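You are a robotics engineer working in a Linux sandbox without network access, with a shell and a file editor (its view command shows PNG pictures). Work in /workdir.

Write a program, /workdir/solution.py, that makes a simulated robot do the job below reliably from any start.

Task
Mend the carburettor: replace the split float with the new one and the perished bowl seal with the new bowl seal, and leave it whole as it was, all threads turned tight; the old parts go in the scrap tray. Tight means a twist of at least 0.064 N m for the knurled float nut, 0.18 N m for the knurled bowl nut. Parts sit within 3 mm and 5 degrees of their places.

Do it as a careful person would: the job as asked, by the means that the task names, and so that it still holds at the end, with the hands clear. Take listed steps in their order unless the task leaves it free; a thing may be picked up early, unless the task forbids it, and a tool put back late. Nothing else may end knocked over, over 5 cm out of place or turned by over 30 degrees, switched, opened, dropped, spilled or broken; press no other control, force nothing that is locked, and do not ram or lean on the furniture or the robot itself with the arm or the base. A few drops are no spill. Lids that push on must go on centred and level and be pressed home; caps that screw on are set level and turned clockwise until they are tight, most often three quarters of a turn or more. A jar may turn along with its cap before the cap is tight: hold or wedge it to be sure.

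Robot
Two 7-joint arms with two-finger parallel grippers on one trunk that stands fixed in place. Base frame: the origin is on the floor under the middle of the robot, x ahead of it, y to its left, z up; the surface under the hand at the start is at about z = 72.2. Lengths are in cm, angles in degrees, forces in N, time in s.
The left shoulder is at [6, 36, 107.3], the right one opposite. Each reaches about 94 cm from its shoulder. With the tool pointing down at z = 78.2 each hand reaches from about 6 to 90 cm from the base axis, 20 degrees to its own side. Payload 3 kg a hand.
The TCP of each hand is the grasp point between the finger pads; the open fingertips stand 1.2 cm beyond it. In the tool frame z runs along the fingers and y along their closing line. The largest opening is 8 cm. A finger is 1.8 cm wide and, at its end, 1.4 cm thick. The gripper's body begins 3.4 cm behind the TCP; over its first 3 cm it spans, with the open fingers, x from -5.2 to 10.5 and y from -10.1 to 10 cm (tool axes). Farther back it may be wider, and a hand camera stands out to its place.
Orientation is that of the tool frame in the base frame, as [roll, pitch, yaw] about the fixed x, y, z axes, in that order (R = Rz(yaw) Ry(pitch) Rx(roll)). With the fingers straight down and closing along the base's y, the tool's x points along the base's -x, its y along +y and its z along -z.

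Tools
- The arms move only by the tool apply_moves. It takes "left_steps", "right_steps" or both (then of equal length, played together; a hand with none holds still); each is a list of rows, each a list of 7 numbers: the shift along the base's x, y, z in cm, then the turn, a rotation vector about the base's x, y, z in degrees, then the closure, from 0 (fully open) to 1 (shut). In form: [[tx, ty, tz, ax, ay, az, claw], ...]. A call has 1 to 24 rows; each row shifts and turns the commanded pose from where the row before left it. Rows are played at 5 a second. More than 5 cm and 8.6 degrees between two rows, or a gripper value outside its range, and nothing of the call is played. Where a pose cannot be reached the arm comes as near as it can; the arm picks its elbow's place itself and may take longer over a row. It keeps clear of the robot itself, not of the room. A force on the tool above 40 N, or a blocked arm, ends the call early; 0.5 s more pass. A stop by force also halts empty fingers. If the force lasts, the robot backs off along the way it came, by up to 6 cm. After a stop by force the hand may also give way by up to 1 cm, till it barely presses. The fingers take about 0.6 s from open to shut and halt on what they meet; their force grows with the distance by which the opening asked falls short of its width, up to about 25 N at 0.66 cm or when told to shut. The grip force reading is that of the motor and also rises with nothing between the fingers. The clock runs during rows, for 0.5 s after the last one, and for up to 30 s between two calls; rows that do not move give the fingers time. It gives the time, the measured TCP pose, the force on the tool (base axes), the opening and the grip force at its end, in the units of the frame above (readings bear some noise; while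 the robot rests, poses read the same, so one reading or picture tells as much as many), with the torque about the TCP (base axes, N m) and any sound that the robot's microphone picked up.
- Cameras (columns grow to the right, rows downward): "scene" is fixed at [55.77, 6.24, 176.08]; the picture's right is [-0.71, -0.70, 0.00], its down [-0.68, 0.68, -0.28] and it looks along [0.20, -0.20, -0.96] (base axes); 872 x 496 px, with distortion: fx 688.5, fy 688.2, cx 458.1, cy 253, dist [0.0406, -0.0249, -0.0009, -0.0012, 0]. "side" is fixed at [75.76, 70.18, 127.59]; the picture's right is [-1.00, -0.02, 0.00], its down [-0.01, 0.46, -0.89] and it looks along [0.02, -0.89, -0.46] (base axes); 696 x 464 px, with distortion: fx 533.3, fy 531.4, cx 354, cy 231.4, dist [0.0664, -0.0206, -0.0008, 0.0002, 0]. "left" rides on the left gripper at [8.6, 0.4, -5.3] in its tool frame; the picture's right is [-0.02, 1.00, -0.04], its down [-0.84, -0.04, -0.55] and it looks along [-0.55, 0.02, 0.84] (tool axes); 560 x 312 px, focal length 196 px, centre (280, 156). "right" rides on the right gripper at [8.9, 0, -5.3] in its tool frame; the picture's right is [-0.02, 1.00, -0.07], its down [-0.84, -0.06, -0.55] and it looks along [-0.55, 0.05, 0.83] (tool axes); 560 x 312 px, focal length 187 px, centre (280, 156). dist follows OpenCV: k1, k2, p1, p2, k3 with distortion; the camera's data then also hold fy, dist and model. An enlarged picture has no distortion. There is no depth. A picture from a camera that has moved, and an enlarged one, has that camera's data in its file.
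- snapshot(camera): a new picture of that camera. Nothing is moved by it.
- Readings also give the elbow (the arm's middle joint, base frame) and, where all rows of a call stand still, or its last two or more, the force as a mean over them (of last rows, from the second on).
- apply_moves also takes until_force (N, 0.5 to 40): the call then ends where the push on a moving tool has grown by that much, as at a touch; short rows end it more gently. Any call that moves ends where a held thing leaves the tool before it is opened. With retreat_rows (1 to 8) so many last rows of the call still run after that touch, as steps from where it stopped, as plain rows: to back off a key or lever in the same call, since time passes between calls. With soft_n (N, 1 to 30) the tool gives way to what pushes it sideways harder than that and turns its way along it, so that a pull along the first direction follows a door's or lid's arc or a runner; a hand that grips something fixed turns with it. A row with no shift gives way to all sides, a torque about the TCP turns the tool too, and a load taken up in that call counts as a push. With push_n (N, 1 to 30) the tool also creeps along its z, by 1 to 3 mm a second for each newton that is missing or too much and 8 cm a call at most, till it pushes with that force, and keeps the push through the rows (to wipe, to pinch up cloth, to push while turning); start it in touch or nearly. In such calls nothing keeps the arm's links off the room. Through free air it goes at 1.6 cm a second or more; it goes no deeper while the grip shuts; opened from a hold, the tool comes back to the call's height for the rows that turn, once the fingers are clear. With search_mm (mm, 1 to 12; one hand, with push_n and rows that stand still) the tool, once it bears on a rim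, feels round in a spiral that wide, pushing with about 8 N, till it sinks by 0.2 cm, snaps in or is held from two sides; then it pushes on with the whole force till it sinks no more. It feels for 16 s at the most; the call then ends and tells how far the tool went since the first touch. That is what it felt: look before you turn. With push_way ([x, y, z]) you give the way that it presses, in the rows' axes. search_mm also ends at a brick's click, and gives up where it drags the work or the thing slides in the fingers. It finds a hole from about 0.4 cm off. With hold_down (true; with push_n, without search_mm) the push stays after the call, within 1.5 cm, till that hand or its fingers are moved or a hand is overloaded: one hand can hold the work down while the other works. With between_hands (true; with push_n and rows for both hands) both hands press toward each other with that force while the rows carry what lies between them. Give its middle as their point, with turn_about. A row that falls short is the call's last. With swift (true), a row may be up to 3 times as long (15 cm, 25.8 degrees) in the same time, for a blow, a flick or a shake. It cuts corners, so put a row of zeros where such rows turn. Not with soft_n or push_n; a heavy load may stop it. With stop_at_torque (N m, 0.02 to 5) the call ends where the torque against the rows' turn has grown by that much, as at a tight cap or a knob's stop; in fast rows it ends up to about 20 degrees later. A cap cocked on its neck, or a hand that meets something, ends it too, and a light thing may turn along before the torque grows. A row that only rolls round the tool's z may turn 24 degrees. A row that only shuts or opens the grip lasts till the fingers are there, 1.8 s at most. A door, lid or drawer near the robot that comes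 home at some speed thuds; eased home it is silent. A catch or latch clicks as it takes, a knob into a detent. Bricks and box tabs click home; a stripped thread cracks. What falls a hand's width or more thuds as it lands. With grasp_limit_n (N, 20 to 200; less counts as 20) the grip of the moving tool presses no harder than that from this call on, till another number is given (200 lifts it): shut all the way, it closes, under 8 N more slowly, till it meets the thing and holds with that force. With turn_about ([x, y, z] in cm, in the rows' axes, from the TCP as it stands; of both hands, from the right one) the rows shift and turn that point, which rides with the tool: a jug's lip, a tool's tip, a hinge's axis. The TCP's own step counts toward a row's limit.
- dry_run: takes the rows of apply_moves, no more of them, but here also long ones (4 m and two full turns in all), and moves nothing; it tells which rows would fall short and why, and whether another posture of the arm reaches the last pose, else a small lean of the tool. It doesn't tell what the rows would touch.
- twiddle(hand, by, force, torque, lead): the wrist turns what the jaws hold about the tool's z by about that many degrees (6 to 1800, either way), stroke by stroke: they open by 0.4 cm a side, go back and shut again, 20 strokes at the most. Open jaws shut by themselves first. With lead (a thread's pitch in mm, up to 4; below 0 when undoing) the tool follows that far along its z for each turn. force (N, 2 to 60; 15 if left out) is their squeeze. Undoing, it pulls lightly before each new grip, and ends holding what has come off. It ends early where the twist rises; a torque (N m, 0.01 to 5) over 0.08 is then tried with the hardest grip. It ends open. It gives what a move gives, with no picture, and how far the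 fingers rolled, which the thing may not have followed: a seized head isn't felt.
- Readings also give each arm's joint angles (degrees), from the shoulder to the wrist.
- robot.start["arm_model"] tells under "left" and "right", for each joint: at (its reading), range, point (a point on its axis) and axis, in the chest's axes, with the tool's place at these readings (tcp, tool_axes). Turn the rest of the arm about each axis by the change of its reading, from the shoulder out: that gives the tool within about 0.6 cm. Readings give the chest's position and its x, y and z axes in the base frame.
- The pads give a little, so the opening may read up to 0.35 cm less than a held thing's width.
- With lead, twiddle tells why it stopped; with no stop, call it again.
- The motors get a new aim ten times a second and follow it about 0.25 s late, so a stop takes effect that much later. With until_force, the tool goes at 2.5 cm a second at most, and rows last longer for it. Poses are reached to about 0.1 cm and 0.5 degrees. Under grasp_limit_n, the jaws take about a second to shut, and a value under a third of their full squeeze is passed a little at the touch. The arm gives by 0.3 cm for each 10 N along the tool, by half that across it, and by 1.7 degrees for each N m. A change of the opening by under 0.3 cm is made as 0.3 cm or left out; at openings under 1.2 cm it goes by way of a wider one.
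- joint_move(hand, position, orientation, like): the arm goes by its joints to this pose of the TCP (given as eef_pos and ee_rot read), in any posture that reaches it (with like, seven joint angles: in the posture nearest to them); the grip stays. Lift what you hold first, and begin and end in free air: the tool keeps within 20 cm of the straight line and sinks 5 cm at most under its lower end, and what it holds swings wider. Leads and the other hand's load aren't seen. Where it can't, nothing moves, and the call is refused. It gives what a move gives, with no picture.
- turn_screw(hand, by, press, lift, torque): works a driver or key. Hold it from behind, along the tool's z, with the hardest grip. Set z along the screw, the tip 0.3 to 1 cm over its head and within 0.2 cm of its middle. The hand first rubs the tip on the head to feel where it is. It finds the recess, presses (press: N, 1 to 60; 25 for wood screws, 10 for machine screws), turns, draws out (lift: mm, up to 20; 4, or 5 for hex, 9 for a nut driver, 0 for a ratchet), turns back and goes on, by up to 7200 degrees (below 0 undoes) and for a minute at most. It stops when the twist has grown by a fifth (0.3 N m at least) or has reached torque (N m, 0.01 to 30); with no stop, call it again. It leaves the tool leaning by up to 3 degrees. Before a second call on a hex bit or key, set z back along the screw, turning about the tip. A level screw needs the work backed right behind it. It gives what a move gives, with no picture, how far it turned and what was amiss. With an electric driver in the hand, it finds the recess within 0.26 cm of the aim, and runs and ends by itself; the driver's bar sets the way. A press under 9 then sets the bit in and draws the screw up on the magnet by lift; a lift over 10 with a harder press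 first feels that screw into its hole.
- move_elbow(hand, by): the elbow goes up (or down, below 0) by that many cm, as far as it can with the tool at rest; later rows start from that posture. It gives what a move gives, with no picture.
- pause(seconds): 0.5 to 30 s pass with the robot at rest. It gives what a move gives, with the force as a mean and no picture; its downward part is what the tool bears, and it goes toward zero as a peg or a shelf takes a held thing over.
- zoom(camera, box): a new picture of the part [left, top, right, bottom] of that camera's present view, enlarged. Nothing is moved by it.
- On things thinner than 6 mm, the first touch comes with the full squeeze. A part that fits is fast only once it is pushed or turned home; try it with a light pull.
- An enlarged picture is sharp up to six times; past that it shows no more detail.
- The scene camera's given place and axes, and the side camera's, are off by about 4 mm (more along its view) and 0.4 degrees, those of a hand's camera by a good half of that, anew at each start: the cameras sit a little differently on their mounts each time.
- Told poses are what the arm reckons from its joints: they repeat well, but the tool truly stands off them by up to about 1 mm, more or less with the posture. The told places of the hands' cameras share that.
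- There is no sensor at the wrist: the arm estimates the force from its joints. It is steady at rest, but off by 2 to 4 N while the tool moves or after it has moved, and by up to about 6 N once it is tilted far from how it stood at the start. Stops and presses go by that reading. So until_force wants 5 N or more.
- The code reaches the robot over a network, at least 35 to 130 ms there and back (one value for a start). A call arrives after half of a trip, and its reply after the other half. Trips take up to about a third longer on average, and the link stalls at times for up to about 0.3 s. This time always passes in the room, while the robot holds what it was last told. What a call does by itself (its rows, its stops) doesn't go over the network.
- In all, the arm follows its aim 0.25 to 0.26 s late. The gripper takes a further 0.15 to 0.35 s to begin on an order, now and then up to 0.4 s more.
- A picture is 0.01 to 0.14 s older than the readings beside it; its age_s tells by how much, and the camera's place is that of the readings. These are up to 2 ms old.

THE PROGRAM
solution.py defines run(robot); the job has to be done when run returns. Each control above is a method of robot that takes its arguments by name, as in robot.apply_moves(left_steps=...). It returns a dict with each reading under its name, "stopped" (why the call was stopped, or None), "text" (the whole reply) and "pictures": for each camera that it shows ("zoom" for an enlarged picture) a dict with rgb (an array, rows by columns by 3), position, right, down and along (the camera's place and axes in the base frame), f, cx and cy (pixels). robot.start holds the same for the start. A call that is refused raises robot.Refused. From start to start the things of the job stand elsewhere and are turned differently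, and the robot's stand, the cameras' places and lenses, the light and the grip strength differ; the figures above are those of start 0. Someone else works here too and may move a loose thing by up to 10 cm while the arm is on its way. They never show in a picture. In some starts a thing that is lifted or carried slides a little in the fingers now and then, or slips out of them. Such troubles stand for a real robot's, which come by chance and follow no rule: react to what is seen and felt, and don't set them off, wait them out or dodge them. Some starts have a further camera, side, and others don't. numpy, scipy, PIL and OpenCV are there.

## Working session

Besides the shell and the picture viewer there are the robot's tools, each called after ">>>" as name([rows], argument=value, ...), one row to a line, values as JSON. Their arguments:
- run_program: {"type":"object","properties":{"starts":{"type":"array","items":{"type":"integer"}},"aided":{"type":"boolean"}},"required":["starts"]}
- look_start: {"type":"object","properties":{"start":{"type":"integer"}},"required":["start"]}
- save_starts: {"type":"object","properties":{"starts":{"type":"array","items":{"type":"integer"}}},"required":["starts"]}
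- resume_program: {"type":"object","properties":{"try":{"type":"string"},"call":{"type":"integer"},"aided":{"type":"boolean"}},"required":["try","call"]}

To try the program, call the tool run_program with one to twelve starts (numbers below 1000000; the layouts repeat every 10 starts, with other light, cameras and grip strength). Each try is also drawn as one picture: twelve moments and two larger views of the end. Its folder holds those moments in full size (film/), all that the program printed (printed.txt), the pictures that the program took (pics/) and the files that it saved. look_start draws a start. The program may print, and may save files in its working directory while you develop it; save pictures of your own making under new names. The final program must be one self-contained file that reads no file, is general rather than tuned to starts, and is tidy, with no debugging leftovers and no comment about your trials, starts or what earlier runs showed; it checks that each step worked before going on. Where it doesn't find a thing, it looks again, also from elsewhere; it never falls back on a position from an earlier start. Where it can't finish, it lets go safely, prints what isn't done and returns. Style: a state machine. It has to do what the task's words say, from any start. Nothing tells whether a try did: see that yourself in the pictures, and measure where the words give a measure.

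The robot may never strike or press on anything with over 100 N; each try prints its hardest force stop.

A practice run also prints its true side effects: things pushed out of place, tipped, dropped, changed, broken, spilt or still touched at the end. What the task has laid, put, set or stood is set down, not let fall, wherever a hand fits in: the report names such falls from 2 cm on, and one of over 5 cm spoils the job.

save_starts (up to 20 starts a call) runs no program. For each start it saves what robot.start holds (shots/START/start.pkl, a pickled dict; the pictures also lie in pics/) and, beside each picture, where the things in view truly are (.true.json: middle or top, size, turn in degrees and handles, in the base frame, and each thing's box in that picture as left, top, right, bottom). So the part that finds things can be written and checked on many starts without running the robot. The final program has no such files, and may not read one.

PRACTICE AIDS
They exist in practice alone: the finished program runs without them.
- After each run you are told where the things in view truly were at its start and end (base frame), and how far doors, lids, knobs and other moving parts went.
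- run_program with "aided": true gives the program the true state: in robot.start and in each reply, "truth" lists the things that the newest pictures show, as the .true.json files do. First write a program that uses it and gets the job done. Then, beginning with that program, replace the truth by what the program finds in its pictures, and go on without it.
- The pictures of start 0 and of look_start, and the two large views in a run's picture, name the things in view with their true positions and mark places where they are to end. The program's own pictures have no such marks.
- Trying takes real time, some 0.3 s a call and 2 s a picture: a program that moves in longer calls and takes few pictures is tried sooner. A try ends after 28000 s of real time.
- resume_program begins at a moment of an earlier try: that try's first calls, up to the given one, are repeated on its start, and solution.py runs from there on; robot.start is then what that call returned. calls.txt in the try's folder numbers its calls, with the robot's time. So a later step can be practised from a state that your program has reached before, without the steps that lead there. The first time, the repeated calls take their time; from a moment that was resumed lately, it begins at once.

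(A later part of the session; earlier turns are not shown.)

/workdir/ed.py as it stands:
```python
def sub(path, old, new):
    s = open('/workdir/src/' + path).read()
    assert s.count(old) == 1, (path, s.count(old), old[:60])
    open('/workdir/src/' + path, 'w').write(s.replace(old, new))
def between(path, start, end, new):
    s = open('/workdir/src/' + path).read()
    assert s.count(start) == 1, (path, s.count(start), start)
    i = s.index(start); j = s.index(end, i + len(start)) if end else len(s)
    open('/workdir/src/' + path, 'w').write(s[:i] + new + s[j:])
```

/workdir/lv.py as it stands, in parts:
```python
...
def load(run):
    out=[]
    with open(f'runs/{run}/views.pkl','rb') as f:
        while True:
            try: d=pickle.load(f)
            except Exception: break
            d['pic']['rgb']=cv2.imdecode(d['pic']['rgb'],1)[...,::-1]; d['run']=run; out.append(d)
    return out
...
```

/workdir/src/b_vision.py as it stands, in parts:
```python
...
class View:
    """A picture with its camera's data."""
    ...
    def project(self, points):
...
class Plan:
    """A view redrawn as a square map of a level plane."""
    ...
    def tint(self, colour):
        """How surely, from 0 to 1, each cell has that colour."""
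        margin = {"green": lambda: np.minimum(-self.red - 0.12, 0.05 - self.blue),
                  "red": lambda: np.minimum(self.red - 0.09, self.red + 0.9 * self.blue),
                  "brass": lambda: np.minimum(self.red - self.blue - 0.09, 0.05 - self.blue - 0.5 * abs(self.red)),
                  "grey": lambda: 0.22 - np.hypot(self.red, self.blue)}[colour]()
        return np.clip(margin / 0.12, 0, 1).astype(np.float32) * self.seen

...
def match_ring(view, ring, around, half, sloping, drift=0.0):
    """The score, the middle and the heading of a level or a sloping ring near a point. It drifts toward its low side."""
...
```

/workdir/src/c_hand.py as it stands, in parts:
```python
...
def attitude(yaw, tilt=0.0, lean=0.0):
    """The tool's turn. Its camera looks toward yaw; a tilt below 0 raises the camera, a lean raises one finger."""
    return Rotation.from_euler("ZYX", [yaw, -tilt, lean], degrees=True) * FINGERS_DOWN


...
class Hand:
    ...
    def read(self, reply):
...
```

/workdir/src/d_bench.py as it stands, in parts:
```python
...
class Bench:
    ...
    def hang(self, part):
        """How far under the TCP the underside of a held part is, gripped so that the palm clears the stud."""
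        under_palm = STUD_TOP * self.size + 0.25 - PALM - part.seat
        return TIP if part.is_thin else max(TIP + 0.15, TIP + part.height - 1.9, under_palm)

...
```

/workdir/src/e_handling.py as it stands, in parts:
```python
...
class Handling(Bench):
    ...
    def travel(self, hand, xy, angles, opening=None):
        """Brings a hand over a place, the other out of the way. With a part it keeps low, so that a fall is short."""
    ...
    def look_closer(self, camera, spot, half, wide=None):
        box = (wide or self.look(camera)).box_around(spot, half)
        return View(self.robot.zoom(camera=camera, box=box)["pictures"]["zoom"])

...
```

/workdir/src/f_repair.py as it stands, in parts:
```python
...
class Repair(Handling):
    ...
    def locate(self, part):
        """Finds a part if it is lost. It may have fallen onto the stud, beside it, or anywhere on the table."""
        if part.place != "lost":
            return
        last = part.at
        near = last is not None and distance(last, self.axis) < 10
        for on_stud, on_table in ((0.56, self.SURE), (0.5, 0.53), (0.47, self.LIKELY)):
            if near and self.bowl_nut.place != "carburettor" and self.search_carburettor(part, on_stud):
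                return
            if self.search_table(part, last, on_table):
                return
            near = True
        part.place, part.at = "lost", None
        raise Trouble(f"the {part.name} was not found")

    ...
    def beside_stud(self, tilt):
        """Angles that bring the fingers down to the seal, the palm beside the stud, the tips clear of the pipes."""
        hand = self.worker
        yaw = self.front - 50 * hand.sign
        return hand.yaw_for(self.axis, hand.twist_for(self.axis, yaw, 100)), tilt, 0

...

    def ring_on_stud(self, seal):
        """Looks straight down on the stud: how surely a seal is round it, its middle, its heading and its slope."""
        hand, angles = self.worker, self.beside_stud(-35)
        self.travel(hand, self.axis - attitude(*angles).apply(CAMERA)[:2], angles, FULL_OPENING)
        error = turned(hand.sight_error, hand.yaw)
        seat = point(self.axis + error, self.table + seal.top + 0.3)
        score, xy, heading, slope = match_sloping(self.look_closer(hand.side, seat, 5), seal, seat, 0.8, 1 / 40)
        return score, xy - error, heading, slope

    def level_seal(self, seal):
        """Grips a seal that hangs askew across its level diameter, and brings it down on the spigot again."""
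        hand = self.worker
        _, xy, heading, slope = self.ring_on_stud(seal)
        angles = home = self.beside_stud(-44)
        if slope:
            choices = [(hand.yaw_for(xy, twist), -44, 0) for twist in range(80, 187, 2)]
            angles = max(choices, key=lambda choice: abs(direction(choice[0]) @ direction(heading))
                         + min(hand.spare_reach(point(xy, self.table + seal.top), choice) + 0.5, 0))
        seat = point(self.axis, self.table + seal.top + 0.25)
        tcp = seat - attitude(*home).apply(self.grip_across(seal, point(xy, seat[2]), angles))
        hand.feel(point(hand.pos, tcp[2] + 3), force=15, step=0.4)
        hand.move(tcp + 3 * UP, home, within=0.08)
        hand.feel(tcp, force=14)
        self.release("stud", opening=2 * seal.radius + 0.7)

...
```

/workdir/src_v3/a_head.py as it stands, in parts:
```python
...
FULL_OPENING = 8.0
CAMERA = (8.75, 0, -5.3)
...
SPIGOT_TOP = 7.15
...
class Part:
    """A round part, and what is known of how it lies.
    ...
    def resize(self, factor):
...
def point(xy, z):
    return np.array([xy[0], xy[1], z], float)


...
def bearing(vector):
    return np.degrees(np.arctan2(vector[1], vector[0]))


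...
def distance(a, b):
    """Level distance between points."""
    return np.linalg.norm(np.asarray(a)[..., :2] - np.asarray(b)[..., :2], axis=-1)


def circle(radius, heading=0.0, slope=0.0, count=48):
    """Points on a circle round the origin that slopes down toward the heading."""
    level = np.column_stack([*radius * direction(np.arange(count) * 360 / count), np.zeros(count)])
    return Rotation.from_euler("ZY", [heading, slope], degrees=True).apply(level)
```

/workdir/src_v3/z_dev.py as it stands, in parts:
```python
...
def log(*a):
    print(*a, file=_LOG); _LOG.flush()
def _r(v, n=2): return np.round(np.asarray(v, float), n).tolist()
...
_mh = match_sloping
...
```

```bash
cd /workdir && cat src/g_main.py src/z_dev.py build.py x2.py x4.py; cat ed.py lg.sh st.sh
```

```text
# ---------------------------------------------------------------- the state machine

TRIES = 7


def states(job):
    """The states in their order: the name, the step, and how many states to go back after a trouble."""
    return [("find the things", job.survey, 0),
            ("measure the carburettor", job.measure, 1),
            ("find the new parts", job.find_new_parts, 0),
            ("take off the bowl nut", lambda: job.take_off(job.bowl_nut), 0),
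            ("take off the fibre washer", lambda: job.take_off(job.washer), 0),
            ("take off the bowl", lambda: job.take_off(job.bowl), 0),
            ("take off the float nut", lambda: job.take_off(job.float_nut), 0),
            ("take off the split float", lambda: job.take_off(job.old_float), 0),
            ("scrap the split float", lambda: job.scrap(job.old_float), 1),
            ("take off the perished seal", job.pull_seal, 0),
            ("scrap the perished seal", lambda: job.scrap(job.old_seal), 1),
            ("lay on the new seal", job.lay_seal, 0),
            ("press the new seal home", lambda: job.press_seal(job.new_seal), 1),
            ("fit the new float", lambda: job.slip_on(job.new_float), 0),
            ("start the float nut", lambda: job.start_nut(job.float_nut), 0),
            ("tighten the float nut", lambda: job.screw_down(job.float_nut, 0.064), 1),
            ("fit the bowl", lambda: job.slip_on(job.bowl), 0),
            ("fit the fibre washer", lambda: job.slip_on(job.washer), 0),
            ("start the bowl nut", lambda: job.start_nut(job.bowl_nut), 0),
            ("tighten the bowl nut", lambda: job.screw_down(job.bowl_nut, 0.18), 1),
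            ("take the hands away", job.park_all, 0)]


def run(robot):
    job = Repair(robot)
    machine = states(job)
    state, recovering, troubles = 0, False, Counter()
    while state < len(machine):
        name, step, back = machine[state]
        try:
            if recovering:
                job.recover()
                state, recovering = state - back, False
            else:
                step()
                state += 1
        except (Trouble, robot.Refused) as trouble:
            print(f"Trouble in '{name}': {trouble}")
            recovering = True
            troubles[name] += 1
            if troubles[name] >= TRIES:
                job.let_go()
                print("Not done:", ", ".join(name for name, _, _ in machine[state:]))
                return
    print("The carburettor is mended, and the old parts are in the scrap tray.")


# ================= development wrapper
import pickle, base64, time, traceback, json, inspect
_LOG = open('log.txt', 'w'); _SAMPLES = []
def log(*a):
    print(*a, file=_LOG); _LOG.flush()
def _r(v, n=2): return np.round(np.asarray(v, float), n).tolist()
class Proxy:
    def __init__(s, robot, n=0):
        s._r = robot; s.start = robot.start; s.Refused = robot.Refused; s.n = n; s.T = {}; s.job = None
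    def __getattr__(s, name):
        def call(**kw):
            rep = inject(s, name, kw) if 'inject' in globals() else None
            rep = rep or getattr(s._r, name)(**kw); s.n += 1
            who = [f.function for f in inspect.stack(0)[1:7] if f.function not in ('play', 'follow', 'call', '<lambda>', '<genexpr>', 'run', 'step', 'w')][:3]
            t = rep.get('truth'); ch = ''
            if t:
                for o in (t['things'] if isinstance(t, dict) else t):
                    v = (o.get('centre', o.get('top')), o.get('tilt'), o.get('yaw'))
                    if s.T.get(o['name']) != v: ch += f" [{o['name']} {v[0]} t{v[1]} y{v[2]}]"
                    s.T[o['name']] = v
            h = kw.get('hand') or ('left' if 'left_steps' in kw else 'right' if 'right_steps' in kw else None)
            opt = {k: (round(v, 3) if isinstance(v, float) else v) for k, v in kw.items() if not k.endswith('steps') and k != 'hand'}
            if h:
                skip = ('time_s', 'left_', 'right_', 'chest', 'right joints', 'left joints', 'stops so far')
                ex = ' | '.join(l for l in rep['text'].split('\n') if not l.startswith(skip)).replace('the force on the tool changed by as much as was asked', 'TOUCH')
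                rows = np.array(kw.get(h+'_steps', [[0]*7]))
                e = (Rotation.from_euler('xyz', rep[h+'_ee_rot'], degrees=True)*FINGERS_DOWN.inv()).as_euler('ZYX', degrees=True)*[1,-1,1]
                log(s.n, rep['time_s'], '<'.join(who), h[0].upper(), f"n{len(rows)} d{_r(rows[:,:3].sum(0))} o{8-8*rows[-1,6]:.1f}", opt or '', 'p', rep[h+'_eef_pos'], 'a', _r(e,1), 'F', rep[h+'_ft_force'], 'w', rep[h+'_width'], 'g', rep[h+'_gripper_force'], 'q', [round(x) for x in rep[h+'_joint angles']], ex[:160], ch)
            else:
                log(s.n, name, '<'.join(who), opt, ch)
                for cam, p in rep.get('pictures', {}).items():
                    q = dict(p); q['rgb'] = cv2.imencode('.png', np.ascontiguousarray(p['rgb'][..., ::-1]))[1]
                    j = s.job
                    pickle.dump(dict(n=s.n, cam=kw.get('camera'), kind=name, who=who, pic=q, truth=dict(s.T), table=j.table, size=j.size, axis=j.axis, state=_STATE[0], part=_STATE[1]), _PICS); _PICS.flush()
            return rep
        return call
_STATE = ['', '']; _PICS = open('views.pkl', 'wb')
def _dump(job):
    d = {k: v for k, v in job.__dict__.items() if k not in ('robot', 'hands', 'parts', 'worker', 'held', 'holder', 'room', 'lookouts', 'tray') and not isinstance(v, Part)}
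    d['_parts'] = [dict(p.__dict__) for p in job.parts]
    d['_hands'] = [{k: v for k, v in h.__dict__.items() if k != 'robot'} for h in job.hands]
    d['_ix'] = [None if x is None else L.index(x) for x, L in ((job.worker, job.hands), (job.holder, job.hands), (job.held, job.parts))]
    d['_tray'] = None if job.tray is None else dict(job.tray.__dict__)
    d['_room'] = None if job.room is None else (job.room[0].xy[0, 0], job.room[0].step, job.room[1].astype(np.float16))
    return d
def _load(job, d):
    for p, v in zip(job.parts, d.pop('_parts')): p.__dict__.update(v)
    for p, v in zip(job.hands, d.pop('_hands')): p.__dict__.update(v)
    a, b, c = d.pop('_ix')
    job.worker = None if a is None else job.hands[a]; job.holder = None if b is None else job.hands[b]; job.held = None if c is None else job.parts[c]
    t = d.pop('_tray'); job.tray = t and Rectangle(**t)
    room = d.pop('_room')
    if room:
        pl = Plan.__new__(Plan); pl.step = room[1]; t = np.arange(len(room[2]))*room[1]
        pl.xy = np.stack(np.meshgrid(room[0][0]+t, room[0][1]+t), -1); job.room = pl, room[2].astype(float)
    job.__dict__.update(d)
_states, _run, _spot, _best = states, run, Handling.spot_part, Plan.best
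def spot_part(self, hand, part, *a, **k):
    _STATE[1] = part.name
    r = _spot(self, hand, part, *a, **k); log('   SPOT', part.name, round(r, 2), part.place, None if part.at is None else _r(part.at), 'floor', round(part.floor, 1), 'U' * int(part.upside_down), part.heading, 'err', _r(hand.sight_error)); _STATE[1] = ''
    return r
Handling.spot_part = spot_part
def best(self, scores):
    r = _best(self, scores)
    if 0 < r[0] < 2 and inspect.stack(0)[1].function != 'match_sloping': log('      best', round(r[0], 2), _r(r[1]), inspect.stack(0)[1].function)
    return r
Plan.best = best
def states(job):
    job.robot.job = job
    S = _states(job); snaps = {}
    skip = [None]
    if RESUME:
        import zlib
        skip[0], d = pickle.loads(zlib.decompress(base64.b64decode(RESUME[1]))); _load(job, d)
    def wrap(name, f):
        def step():
            if skip[0] and skip[0] != name: return
            if skip[0] and 'before' in globals(): before(job)
            skip[0] = None
            if STOP and name == STOP: raise SystemExit
            _STATE[0] = name; log('=====', name, 'call', job.robot.n, 'axis', None if job.axis is None else _r(job.axis), 'table', round(job.table, 2), 'size', round(job.size, 3), 'front', job.front, 'real', round(time.time()-_T0))
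            snaps[job.robot.n] = (name, pickle.loads(pickle.dumps(_dump(job)))); pickle.dump(snaps, open('snaps.pkl', 'wb'))
            try: return f()
            except Trouble as e:
                log('!!!!! TROUBLE', name, e); print(job.robot.n, end=' '); raise
        return step
    return [(s[0], wrap(s[0], s[1]), *s[2:]) for s in S]
_T0 = time.time()
def run(robot):
    p = Proxy(robot, RESUME[0] if RESUME else 0)
    if RESUME: p.start = robot.pause(seconds=0.5); p.n += 1
    try: _run(p)
    except SystemExit: pass
    except Trouble: pass
    except Exception: log(traceback.format_exc()); print(traceback.format_exc()[-600:])
    print('real', round(time.time()-_T0))
def rel(job, name='perished bowl seal'):
    if name not in job.robot.T: return
    h = job.worker; c, t, y = job.robot.T[name]
    log('      REL', _r(h.rot.inv().apply(np.array(c) - h.pos)), 'tilt', t, 'w', h.width, 'dz', round(c[2]-h.pos[2], 2))
_home, _onto = Repair.is_home, Repair.lower_onto_stud
def _h(self, part):
    rise = self.rise
    def r(h):
        if distance(h.pos, self.axis) < 0.5: log('   HOME', part.name, round(h.pos[2] - TIP - self.table - part.top, 2))
        rise(h)
    self.rise = r
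    try: return _home(self, part)
    finally: del self.rise
def _o(self, part, *a):
    r = _onto(self, part, *a); log('   ONTO', part.name, round(r, 2)); return r
Repair.is_home, Repair.lower_onto_stud = _h, _o
_mh = match_sloping
def match_sloping(*a):
    r = _mh(*a); log('   RING', round(r[0], 2), _r(r[1]), r[2:]); return r
import sys, pickle, base64, zlib, glob, argparse
ap = argparse.ArgumentParser(); ap.add_argument('--final', action='store_true'); ap.add_argument('--resume', nargs=2); ap.add_argument('--stop'); ap.add_argument('--extra')
a = ap.parse_args()
s = ''.join(open(f).read() for f in sorted(glob.glob('src/[a-y]_*.py')))
if not a.final:
    R = None
    if a.resume:
        snaps = pickle.load(open(glob.glob(f'runs/{a.resume[0]}*/snaps.pkl')[0], 'rb'))
        n = int(a.resume[1]) if a.resume[1].isdigit() else [k for k, v in snaps.items() if v[0] == a.resume[1]][0]
        print('resume at call', n, snaps[n][0])
        R = (n, base64.b64encode(zlib.compress(pickle.dumps(snaps[n]))))
    s += f'\nRESUME = {R!r}\nSTOP = {a.stop!r}\n' + open('src/z_dev.py').read()
    if a.extra: s += open(a.extra).read()
open('solution.py', 'w').write(s); compile(s, 'solution.py', 'exec')

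# seal cycle harness
VARS = [0.45, 0.6, 0.75, 0.2]
GAP = [0.6]
_st0 = states
def states(job):
    S = _st0(job)
    def cyc():
        job.new_seal.name = 'spare'; job.new_seal = job.old_seal
        aside = job.put_aside
        def pa(*h):
            if job.holder.width > 1: rel(job)
            aside()
        job.put_aside = pa
        for i in range(24):
            GAP[0] = VARS[i % len(VARS)]
            for k in range(7):
                try:
                    job.pull_seal()
                    if not k: log('RESULT', GAP[0], 'ok')
                    break
                except Trouble as e:
                    log('RESULT', GAP[0], 'FAIL', k, e, [f.name for f in traceback.extract_tb(e.__traceback__)][1:3], job.robot.n); job.recover()
            for k in range(7):
                try:
                    job.lay_seal(); job.press_seal(job.old_seal); break
                except Trouble as e:
                    log('!!!!! TROUBLE', e, job.robot.n); job.recover()
            else: break
        raise SystemExit
    return S[:9] + [('cyc', cyc, 0)]

# slip injection: while a part is held and moving, open the claw for a moment
import random
RATE = 1/45.0   # per second of holding
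_rng = random.Random(); _seen = Counter(); ONLY = None; LIMIT = 1
def inject(p, name, kw):
    job = p.job
    if name != 'apply_moves' or not job or not job.held or 'push_n' in kw: return None
    key = job.holder.side + '_steps'
    if key not in kw: return None
    rows = np.array(kw[key])
    if not np.abs(rows[:, :6]).sum() or (ONLY and job.held.name not in ONLY): return None
    who = [f.function for f in inspect.stack(0)]
    if 'is_on_thread' in who or 'roll' in who or _seen[_STATE[0]] >= LIMIT: return None
    for i in range(len(rows)):
        if _rng.random() < RATE*0.25:
            _seen[_STATE[0]] += 1
            if i:
                rep = p._r.apply_moves(**{**kw, key: rows[:i].tolist()})
                if rep['stopped']: return rep
                p.n += 1
            rest = rows[i:i+4].copy(); rest[:, 6] = 1 - min(8, job.holder.width + (3.3 if job.held.is_ring and 1 < job.holder.width < 4 else 0.5))/8
            rep = p._r.apply_moves(**{**kw, key: rest.tolist()}); p.n += 1
            log('   INJECT', job.held.name, 'row', i, who[2:7]); print('INJECT', job.held.name, round(rep[job.holder.side+'_eef_pos'][2]-job.table, 1), round(float(distance(rep[job.holder.side+'_eef_pos'], job.axis)), 1), end=' | ')
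            return p._r.apply_moves(**{key: [[0]*6+[1]]})
    return None
def sub(path, old, new):
    s = open('/workdir/src/' + path).read()
    assert s.count(old) == 1, (path, s.count(old), old[:60])
    open('/workdir/src/' + path, 'w').write(s.replace(old, new))
def between(path, start, end, new):
    s = open('/workdir/src/' + path).read()
    assert s.count(start) == 1, (path, s.count(start), start)
    i = s.index(start); j = s.index(end, i + len(start)) if end else len(s)
    open('/workdir/src/' + path, 'w').write(s[:i] + new + s[j:])
#!/bin/bash
# usage: lg.sh run [from [to [width]]]
awk -v a=${2:-0} -v b=${3:-99999} '$1+0>0{n=$1+0} n>=a && n<=b' runs/$1/log.txt | grep -v "^      best" | grep -vE "^[0-9]+ (snapshot|zoom) .*} $" | sed -e 's/; the commanded pose[^[]*//' -e 's/stopped in row \([0-9]*\) ([a-z]* hand): /r\1 /' -e "s/{'until_force': \([0-9.]*\)}/uf\1/" -e 's/, /,/g' -e 's/perished bowl seal/OS/g' -e 's/new bowl seal/NS/g' -e 's/knurled //g' -e 's/^\([0-9]*\) [0-9.]* /\1 /' -e 's/ g [0-9.]* / /' -e "s/ ${Q:-q} \[[^]]*\]//" -e 's/\.0\([],]\)/\1/g' -e 's/ err \[.*//' | cut -c1-${4:-230}
#!/bin/bash
# usage: st.sh run "state" [width]
awk -v s="===== $2" 'index($0,"=====")==1{on=(index($0,s)==1)} on' runs/$1/log.txt | grep -v "^      best" | sed -e 's/; the commanded pose[^[]*//' -e 's/stopped in row \([0-9]*\) ([a-z]* hand): /r\1 /' -e "s/'until_force'/uf/" -e 's/, /,/g' | cut -c1-${3:-260}
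```

```bash
cd /workdir && cat an8.py an6.py && ls runs | tail -30
```

```text
import numpy as np, pickle
exec(open('src/a_head.py').read()+open('src/b_vision.py').read())
out=pickle.load(open('v/stud.pkl','rb'))
R={}; last=None
for d in out:
    seal=Part('s','green' if 'new' in d['name'] else 'grey',2.66,0.38,6.2,(2.66,2.22)); seal.resize(d['size']); k=d['size']
    v=View(d['pic']); seat=point(d['axis'],d['table']+seal.top+0.3)
    m=point(d['axis'],d['table']+7.15*k); plan=Plan(v,m,1.8*k,0.05); r=distance(plan.xy,m)
    q=np.quantile(plan.edge[(r>0.9*k)&(r<1.8*k)],[0.5,0.92])
    if d['cls']=='hang':
        key=(d['run'],str(d['t']))
        if key==last: continue
        last=key
        s,xy,h=match_ring(v,seal,seat,0.8,True,1/40); c=np.array(d['t'][0])
        print(d['run'],d['t'][1],np.round(q,3),round(s,2),'err',round(distance(xy,c),2),'head',round((h-bearing(c[:2]-d['axis'])+180)%360-180))
    else:
        s=match_ring(v,seal,seat,0.8,False)[0]; R.setdefault(d['cls'],[]).append((*q,s))
        if d['cls']=='level' and s<0.55: print('  low level',d['run'],d['n'],d['t'],s)
for c,v in R.items(): print(c,np.round(np.percentile(v,[0,5,50,95,100],axis=0).T,3))
import re, glob, numpy as np, sys
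R=[]
for f in sorted(sum((glob.glob(f'runs/{r}_*/log.txt') for r in sys.argv[1:]),[])):
    st=None; prev=None
    for l in open(f):
        m=re.search(r'axis (\[.*?\]) table (\S+) size (\S+)',l)
        if m: ax,tb,k=np.array(eval(m[1])),float(m[2]),float(m[3])
        m=re.search(r'\[perished bowl seal (\[.*?\]) t(\d+)',l)
        if m: st=(np.array(eval(m[1])),int(m[2]))
        m=re.search(r'^(\d+) \S+ (\w+)<pull.* p (\[.*?\]) a (\[.*?\]) F (\[.*?\]) w (\S+) g (\S+)',l)
        if not m: continue
        p,a=np.array(eval(m[3])),eval(m[4]); u=-np.array([np.cos(np.radians(a[0])),np.sin(np.radians(a[0]))])
        cur=dict(n=int(m[1]),w=float(m[6]),hand=round((p[:2]-ax)@u,2),aside=round((st[0][:2]-ax)@u,2),t=st[1],z=round(st[0][2]-tb-(7.15+2.66)*k,2),hz=round(p[2]-tb-(7.15+2.66)*k,2))
        if m[2]=='grip' and prev and prev['kind']=='move': R.append((f[5:16],prev,cur))
        cur['kind']=m[2]; prev=cur
print(len(R))
fmt=lambda d:f"w{d['w']:.1f} hand{d['hand']:.2f} aside{d['aside']:.2f} t{d['t']} z{d['z']:.2f} hz{d['hz']:.2f}"
for r,a,b in R:
    if not 2<b['w']<3: print(r,a['n'],fmt(a),' -> ',fmt(b))
ok=np.array([[b['aside'],b['t'],b['z'],b['aside']-1.6/np.tan(np.radians(b['t']))] for r,a,b in R if 2<b['w']<3])
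print(np.round(np.percentile(ok,[0,2,10,50,90,100],axis=0).T,2))
045_start22
045_start23
045_start24
045_start25
045_start26
045_start27
045_start28
045_start29
046_start0
046_start1
046_start11
046_start13
046_start2
046_start3
046_start4
046_start5
046_start6
046_start7
046_start8
046_start9
047_start0
047_start1
047_start13
047_start2
047_start26
047_start4
047_start5
047_start7
047_start8
047_start9
```

```bash
cd /workdir && python3 an8.py 2>&1 | tail -50
```

```text
042_start14 28 [0.011 0.075] 0.55 err 0.14 head 6
042_start15 27 [0.016 0.171] 0.58 err 0.14 head -14
  low level 042_start3 195 ([72.3, 8.7, 80.0], 0, -88.0) 0.38366976380348206
  low level 042_start3 277 ([72.3, 8.7, 80.0], 0, -88.0) 0.39537352323532104
044_start2 47 [0.017 0.103] 0.49 err 0.22 head -5
046_start0 25 [0.018 0.109] 0.58 err 0.4 head 2
046_start13 32 [0.018 0.106] 0.57 err 0.04 head -2
046_start8 38 [0.027 0.357] 0.6 err 0.23 head 4
046_start8 44 [0.032 0.43 ] 0.61 err 0.41 head -8
047_start0 31 [0.01  0.065] 0.57 err 0.16 head -10
047_start0 136 [0.01  0.127] 0.5 err 0.08 head 1
047_start13 22 [0.008 0.08 ] 0.73 err 0.04 head 1
047_start26 29 [0.024 0.136] 0.48 err 0.05 head 3
047_start26 47 [0.022 0.101] 0.46 err 0.19 head 1
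047_start4 42 [0.009 0.121] 0.48 err 0.9 head -160
047_start5 45 [0.008 0.188] 0.47 err 0.57 head -9
047_start9 46 [0.014 0.157] 0.44 err 0.77 head -7
level [[0.001 0.003 0.005 0.007 0.009]
 [0.014 0.015 0.024 0.133 0.195]
 [0.384 0.613 0.7   0.783 0.79 ]]
empty [[0.004 0.006 0.009 0.009 0.009]
 [0.018 0.021 0.022 0.045 0.046]
 [0.385 0.392 0.412 0.428 0.498]]
```

```bash
cd /workdir && cat > an9.py <<'E'
import numpy as np, pickle
exec(open('src/a_head.py').read()+open('src/b_vision.py').read())
out=pickle.load(open('v/stud.pkl','rb'))
ims=[]; last=None
for d in out:
    seal=Part('s','green' if 'new' in d['name'] else 'grey',2.66,0.38,6.2,(2.66,2.22)); seal.resize(d['size']); k=d['size']
    v=View(d['pic']); seat=point(d['axis'],d['table']+seal.top+0.3)
    key=(d['run'],str(d['t']))
    if key==last: continue
    if d['cls']=='hang' and d['t'][1]>40 or (d['run']=='042_start3' and d['n']==195):
        last=key
        s,xy,h=match_ring(v,seal,seat,0.8,True,1/40); c=np.array(d['t'][0])
        im=v.rgb.astype(np.uint8).copy()
        hh=bearing(c[:2]-d['axis']); sl=min(d['t'][1],180-d['t'][1])
        for p in v.project(c+circle(np.mean(seal.rims),hh,sl,24)): cv2.circle(im,tuple(int(x) for x in p),1,(0,255,0),-1)
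        p=v.project(point(xy,seat[2])); cv2.circle(im,tuple(int(x) for x in p),3,(255,0,0),-1)
        p=v.project(c); cv2.circle(im,tuple(int(x) for x in p),3,(0,255,0),-1)
        print(d['run'],d['n'],d['t'],'off',round(distance(c,d['axis']),2),'dz',round(c[2]-seat[2],2),'k',round(k,2),'err',round(distance(xy,c),2))
        ims.append(im[:,100:460])
while len(ims)%4: ims.append(ims[0]*0)
cv2.imwrite('v/hang.png',np.vstack([np.hstack(ims[i:i+4]) for i in range(0,len(ims),4)])[...,::-1])
E
python3 an9.py
```

```text
042_start3 195 ([72.3, 8.7, 80.0], 0, -88.0) off 0.04 dz -0.54 k 1.12 err 0.26
044_start2 705 ([72.9, 9.4, 79.1], 47, 144.0) off 1.03 dz -0.53 k 1.06 err 0.22
046_start8 296 ([72.8, 0.0, 78.4], 44, -60.0) off 1.12 dz -0.46 k 1.07 err 0.41
047_start0 694 ([71.9, -15.3, 78.7], 136, -130.0) off 0.98 dz -0.37 k 1.0 err 0.08
047_start26 1079 ([73.8, -1.1, 79.8], 47, -51.0) off 1.04 dz -0.56 k 1.1 err 0.19
047_start4 521 ([73.1, 21.2, 79.7], 42, 25.0) off 0.82 dz -0.28 k 1.07 err 0.9
047_start5 636 ([75.0, -7.7, 79.4], 45, 76.0) off 1.09 dz -0.39 k 1.06 err 0.57
047_start9 323 ([74.8, 13.9, 77.8], 46, -130.0) off 1.07 dz -0.54 k 1.06 err 0.77
```

View /workdir/v/hang.png

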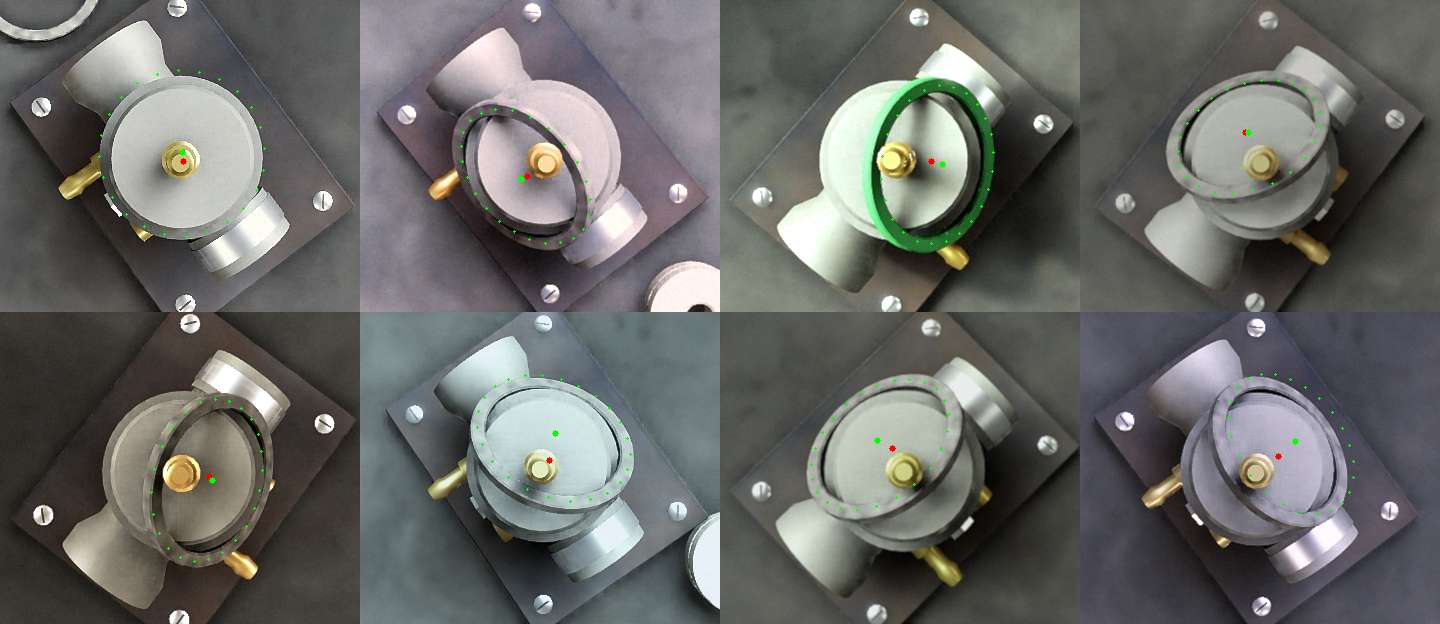

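```bash
cd /workdir && cat > an9.py <<'E'
import numpy as np, pickle
exec(open('src/a_head.py').read()+open('src/b_vision.py').read())
out=pickle.load(open('v/stud.pkl','rb'))
last=None
for d in out:
    seal=Part('s','green' if 'new' in d['name'] else 'grey',2.66,0.38,6.2,(2.66,2.22)); seal.resize(d['size']); k=d['size']
    v=View(d['pic']); seat=point(d['axis'],d['table']+seal.top+0.3)
    key=(d['run'],str(d['t']))
    if key==last: continue
    if d['cls']=='hang':
        last=key; c=np.array(d['t'][0]); hh=bearing(c[:2]-d['axis'])
        top=Plan(v,point(d['axis'],d['table']+10*k),1.3,0.05); w=top.tint('brass')*(top.red-top.blue>0.3); st=(top.xy*w[...,None]).sum((0,1))/w.sum()
        res=[]
        for ax in (d['axis'],st):
            m=point(ax,d['table']+7.15*k); plan=Plan(v,m,1.8*k,0.05); r=distance(plan.xy,m); mk=(r>0.9*k)&(r<1.8*k)
            for p in (2,3):
                h=bearing(-((plan.xy[mk]-ax)*plan.edge[mk][:,None]**p).sum(0))
                res.append(round((h-hh+180)%360-180))
            res.append(round(float(np.quantile(plan.edge[mk],0.92)),3))
        s,xy,h=match_ring(v,seal,point(st,seat[2]),0.3,True,1/42)
        print(d['run'],d['t'][1],'off',round(distance(c,d['axis']),2),'stud',np.round(st-d['axis'],2),res,'| fit',round(s,2),round(distance(xy-st+d['axis'],c),2),round((h-hh+180)%360-180))
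E
python3 an9.py
```

```text
042_start14 28 off 0.74 stud [-0.19  0.15] [-51, -60, 0.075, 13, 37, 0.095] | fit 0.53 0.25 6
042_start15 27 off 0.87 stud [-0.36 -0.16] [66, 69, 0.171, 53, 61, 0.144] | fit 0.55 0.28 -14
044_start2 47 off 1.03 stud [-0.07  0.06] [37, 35, 0.103, 27, 24, 0.122] | fit 0.44 0.24 -5
046_start0 25 off 0.57 stud [-0.17  0.11] [53, 60, 0.109, 34, 40, 0.083] | fit 0.54 0.09 2
046_start13 32 off 0.84 stud [-0.12  0.08] [-44, -61, 0.106, -30, -46, 0.096] | fit 0.55 0.11 -2
046_start8 38 off 0.82 stud [0.14 0.13] [-10, -6, 0.357, 0, 2, 0.338] | fit 0.55 0.09 4
046_start8 44 off 1.12 stud [0.16 0.14] [-5, -1, 0.43, -8, -8, 0.258] | fit 0.54 0.19 -8
047_start0 31 off 0.68 stud [-0.14  0.09] [-8, -4, 0.065, 2, 6, 0.084] | fit 0.53 0.27 -10
047_start0 136 off 0.98 stud [-0.13  0.1 ] [33, 45, 0.127, 41, 54, 0.113] | fit 0.46 0.27 1
047_start13 22 off 0.57 stud [-0.1   0.04] [21, 27, 0.08, 13, 19, 0.074] | fit 0.72 0.09 1
047_start26 29 off 1.07 stud [ 0.   -0.12] [58, 70, 0.136, 63, 74, 0.129] | fit 0.43 0.16 3
047_start26 47 off 1.04 stud [-0.01 -0.07] [-11, -13, 0.101, 3, 10, 0.107] | fit 0.44 0.16 -19
047_start4 42 off 0.82 stud [-0.27 -0.29] [-9, -15, 0.121, -16, -27, 0.159] | fit 0.44 0.18 0
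047_start5 45 off 1.09 stud [-0.3  -0.01] [7, 9, 0.188, 17, 22, 0.166] | fit 0.42 0.17 -9
047_start9 46 off 1.07 stud [-0.52 -0.05] [6, 6, 0.157, 9, 13, 0.108] | fit 0.42 0.29 -7
```

```bash
cd /workdir && cat > e1.py <<'E'
from ed import *
between('b_vision.py','def is_crossed','def match_carburettor','''def find_stud(view, around):
    """The middle of what is brass round a point."""
    plan = Plan(view, around, 1.3, 0.05)
    brass = plan.tint("brass") * (plan.red - plan.blue > 0.3) + 1e-6
    return np.average(plan.xy.reshape(-1, 2), 0, brass.ravel())


def is_crossed(view, middle, inner, outer):
    """Whether something lies across a plain face between two radii."""
    plan = Plan(view, middle, outer, 0.05)
    r = distance(plan.xy, middle)
    return np.quantile(plan.edge[(r > inner) & (r < outer)], 0.92) > 0.052


''')
E
python3 e1.py; cat > an9.py <<'E'
import numpy as np, pickle
exec(open('src/a_head.py').read()+open('src/b_vision.py').read())
out=pickle.load(open('v/stud.pkl','rb')); R={}
for d in out:
    seal=Part('s','green' if 'new' in d['name'] else 'grey',2.66,0.38,6.2,(2.66,2.22)); seal.resize(d['size']); k=d['size']
    v=View(d['pic']); st=find_stud(v,point(d['axis'],d['table']+10*k)); seat=point(st,d['table']+seal.top+0.3)
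    m=point(st,d['table']+7.15*k); plan=Plan(v,m,1.8*k,0.05); r=distance(plan.xy,m)
    q=np.quantile(plan.edge[(r>0.9*k)&(r<1.8*k)],0.92)
    s=match_ring(v,seal,seat,0.4,False)[0]; s2=match_ring(v,seal,seat,0.3,True,1/42)[0] if d['cls']!='level' or q>0.05 else np.nan
    c='empty' if d['run']=='042_start3' and d['n'] in (195,277) else d['cls']
    R.setdefault((c,seal.colour),[]).append((q,s,s2,distance(st,d['axis'])))
for c,v in sorted(R.items()): print(c,len(v),np.round(np.nanpercentile(v,[0,5,50,95,100],axis=0).T,3).tolist())
E
python3 an9.py 2>/dev/null
```

```text
('empty', 'grey') 52 [[0.014, 0.016, 0.021, 0.023, 0.025], [0.336, 0.383, 0.398, 0.408, 0.471], [0.315, 0.358, 0.372, 0.381, 0.386], [0.072, 0.077, 0.103, 0.393, 0.398]]
('hang', 'green') 6 [[0.256, 0.256, 0.299, 0.335, 0.338], [0.39, 0.39, 0.424, 0.455, 0.457], [0.527, 0.528, 0.543, 0.558, 0.56], [0.165, 0.172, 0.191, 0.206, 0.21]]
('hang', 'grey') 38 [[0.074, 0.084, 0.096, 0.155, 0.166], [0.359, 0.377, 0.416, 0.532, 0.561], [0.414, 0.417, 0.44, 0.55, 0.717], [0.051, 0.066, 0.129, 0.427, 0.523]]
('level', 'green') 15 [[0.014, 0.014, 0.017, 0.025, 0.03], [0.675, 0.703, 0.731, 0.767, 0.768], [nan, nan, nan, nan, nan], [0.044, 0.085, 0.273, 0.396, 0.488]]
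('level', 'grey') 30 [[0.013, 0.013, 0.019, 0.03, 0.031], [0.582, 0.609, 0.652, 0.697, 0.77], [nan, nan, nan, nan, nan], [0.033, 0.061, 0.183, 0.456, 0.497]]
```

```bash
cd /workdir && cat > e2.py <<'E'
from ed import *
between('f_repair.py','    def ring_on_stud','    def level_seal','''    def ring_on_stud(self, seal):
        """Looks straight down on the stud: how surely a seal is round it, its middle, and its low side if it has one."""
        hand, angles = self.worker, self.beside_stud(-35)
        self.travel(hand, self.axis - attitude(*angles).apply(CAMERA)[:2], angles, FULL_OPENING)
        height = self.table + seal.top + 0.3
        view = self.look_closer(hand.side, point(self.axis, height), 5)
        stud = find_stud(view, point(self.axis, self.stud_top - 2))
        score, xy, heading = *match_ring(view, seal, point(stud, height), 0.4, False)[:2], None
        if is_crossed(view, point(stud, self.table + SPIGOT_TOP * self.size), 0.9 * self.size, 1.8 * self.size):
            askew, middle, low_side = match_ring(view, seal, point(stud, height), 0.3, True, 1 / 42)
            if askew + 0.15 > score:
                score, xy, heading = askew + 0.15, middle, low_side
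        return score, xy - stud + self.axis, heading

''')
sub('f_repair.py','''        _, xy, heading, slope = self.ring_on_stud(seal)
        angles = home = self.beside_stud(-44)
        if slope:''','''        _, xy, heading = self.ring_on_stud(seal)
        angles = home = self.beside_stud(-44)
        if heading is not None:''')
sub('f_repair.py','((0.56, self.SURE), (0.5, 0.53), (0.47, self.LIKELY))','((0.54, self.SURE), (0.49, 0.53), (0.44, self.LIKELY))')
sub('z_dev.py',"function != 'match_sloping'","function != 'match_ring'")
between('z_dev.py','_mh = match_sloping',None,'''_mh = Repair.ring_on_stud
def _m(*a):
    r = _mh(*a); log('   RING', round(r[0], 2), _r(r[1]), r[2:]); return r
Repair.ring_on_stud = _m
''')
E
python3 e2.py; grep -n "FAIL\|TROUBLE" runs/047_*/log.txt | cut -c1-220 | head -60
```

```text
runs/047_start0/log.txt:291:!!!!! TROUBLE the part slipped out of the fingers 251
runs/047_start0/log.txt:551:RESULT 0.6 FAIL 0 the perished seal did not come clear of the stud ['pull_seal'] 473
runs/047_start0/log.txt:576:RESULT 0.6 FAIL 1 the part slipped out of the fingers ['pull_seal', 'move'] 496
runs/047_start0/log.txt:813:RESULT 0.6 FAIL 0 the perished seal did not come clear of the stud ['pull_seal'] 689
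runs/047_start0/log.txt:824:RESULT 0.6 FAIL 1 the fingers met something on their way to the perished bowl seal ['pull_seal', 'level_seal'] 698
runs/047_start0/log.txt:1363:RESULT 0.2 FAIL 0 the perished seal did not come clear of the stud ['pull_seal'] 1166
runs/047_start0/log.txt:1598:RESULT 0.2 FAIL 0 the perished seal did not come clear of the stud ['pull_seal'] 1372
runs/047_start1/log.txt:270:RESULT 0.45 FAIL 0 the right hand does not reach [65.4 12.5 72.7] ['pull_seal', 'pa'] 235
runs/047_start1/log.txt:338:RESULT 0.6 FAIL 0 the right hand does not reach [65.4 12.5 72.7] ['pull_seal', 'pa'] 291
runs/047_start1/log.txt:411:RESULT 0.6 FAIL 0 the right hand does not reach [65.4 12.4 72.7] ['pull_seal', 'pa'] 348
runs/047_start1/log.txt:445:!!!!! TROUBLE the fingers shut to 0.0 cm instead of on the spare 370
runs/047_start1/log.txt:509:RESULT 0.6 FAIL 0 the right hand does not reach [65.5 12.4 72.7] ['pull_seal', 'pa'] 420
runs/047_start13/log.txt:875:RESULT 0.45 FAIL 0 the perished seal did not come clear of the stud ['pull_seal'] 761
runs/047_start2/log.txt:233:!!!!! TROUBLE the fingers shut to 0.0 cm instead of on the perished bowl seal 197
runs/047_start26/log.txt:444:RESULT 0.45 FAIL 0 the part slipped out of the fingers ['pull_seal', 'grip'] 382
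runs/047_start26/log.txt:1291:RESULT 0.6 FAIL 0 the part slipped out of the fingers ['pull_seal', 'move'] 1073
runs/047_start26/log.txt:1727:RESULT 0.6 FAIL 1 the perished bowl seal was not found ['pull_seal', 'locate'] 1319
runs/047_start26/log.txt:2126:RESULT 0.6 FAIL 2 the perished bowl seal was not found ['pull_seal', 'locate'] 1544
runs/047_start26/log.txt:2525:RESULT 0.6 FAIL 3 the perished bowl seal was not found ['pull_seal', 'locate'] 1769
runs/047_start26/log.txt:2924:RESULT 0.6 FAIL 4 the perished bowl seal was not found ['pull_seal', 'locate'] 1994
runs/047_start26/log.txt:3323:RESULT 0.6 FAIL 5 the perished bowl seal was not found ['pull_seal', 'locate'] 2219
runs/047_start26/log.txt:3617:RESULT 0.6 FAIL 6 the part slipped out of the fingers ['pull_seal', 'move'] 2395
runs/047_start26/log.txt:3783:!!!!! TROUBLE the fingers shut to 5.38 cm instead of on the perished bowl seal 2494
runs/047_start26/log.txt:4094:!!!!! TROUBLE the fingers shut to 5.36 cm instead of on the perished bowl seal 2675
runs/047_start26/log.txt:4405:!!!!! TROUBLE the fingers shut to 5.38 cm instead of on the perished bowl seal 2856
runs/047_start26/log.txt:4716:!!!!! TROUBLE the fingers shut to 5.36 cm instead of on the perished bowl seal 3037
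runs/047_start26/log.txt:5027:!!!!! TROUBLE the fingers shut to 5.36 cm instead of on the perished bowl seal 3218
runs/047_start26/log.txt:5338:!!!!! TROUBLE the fingers shut to 5.36 cm instead of on the perished bowl seal 3399
runs/047_start26/log.txt:5649:!!!!! TROUBLE the fingers shut to 5.36 cm instead of on the perished bowl seal 3580
runs/047_start4/log.txt:595:RESULT 0.2 FAIL 0 the perished seal did not come clear of the stud ['pull_seal'] 516
runs/047_start4/log.txt:746:!!!!! TROUBLE the fingers shut to 0.0 cm instead of on the perished bowl seal 646
runs/047_start4/log.txt:1265:RESULT 0.2 FAIL 0 the part slipped out of the fingers ['pull_seal', 'grip'] 1092
runs/047_start5/log.txt:567:!!!!! TROUBLE the part slipped out of the fingers 485
runs/047_start5/log.txt:744:!!!!! TROUBLE the part slipped out of the fingers 631
runs/047_start5/log.txt:943:!!!!! TROUBLE the fingers met something on their way to the perished bowl seal 730
runs/047_start5/log.txt:961:!!!!! TROUBLE the fingers met something on their way to the perished bowl seal 740
runs/047_start5/log.txt:980:!!!!! TROUBLE the fingers met something on their way to the perished bowl seal 750
runs/047_start5/log.txt:997:!!!!! TROUBLE the fingers met something on their way to the perished bowl seal 760
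runs/047_start5/log.txt:1014:!!!!! TROUBLE the fingers met something on their way to the perished bowl seal 770
runs/047_start5/log.txt:1031:!!!!! TROUBLE the fingers met something on their way to the perished bowl seal 780
runs/047_start7/log.txt:319:!!!!! TROUBLE the part slipped out of the fingers 272
runs/047_start7/log.txt:641:!!!!! TROUBLE the perished bowl seal could not be picked up 523
runs/047_start7/log.txt:946:!!!!! TROUBLE the perished bowl seal could not be picked up 763
runs/047_start7/log.txt:1252:!!!!! TROUBLE the perished bowl seal could not be picked up 1004
runs/047_start7/log.txt:1557:!!!!! TROUBLE the perished bowl seal could not be picked up 1244
runs/047_start7/log.txt:1862:!!!!! TROUBLE the perished bowl seal could not be picked up 1484
runs/047_start7/log.txt:2167:!!!!! TROUBLE the perished bowl seal could not be picked up 1724
runs/047_start9/log.txt:368:RESULT 0.2 FAIL 0 the part slipped out of the fingers ['pull_seal', 'move'] 317
runs/047_start9/log.txt:427:!!!!! TROUBLE the fingers met something on their way to the perished bowl seal 349
runs/047_start9/log.txt:446:!!!!! TROUBLE the fingers met something on their way to the perished bowl seal 359
runs/047_start9/log.txt:465:!!!!! TROUBLE the fingers met something on their way to the perished bowl seal 369
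runs/047_start9/log.txt:487:!!!!! TROUBLE the fingers met something on their way to the perished bowl seal 382
runs/047_start9/log.txt:506:!!!!! TROUBLE the fingers met something on their way to the perished bowl seal 392
runs/047_start9/log.txt:525:!!!!! TROUBLE the fingers met something on their way to the perished bowl seal 402
runs/047_start9/log.txt:544:!!!!! TROUBLE the fingers met something on their way to the perished bowl seal 412
```

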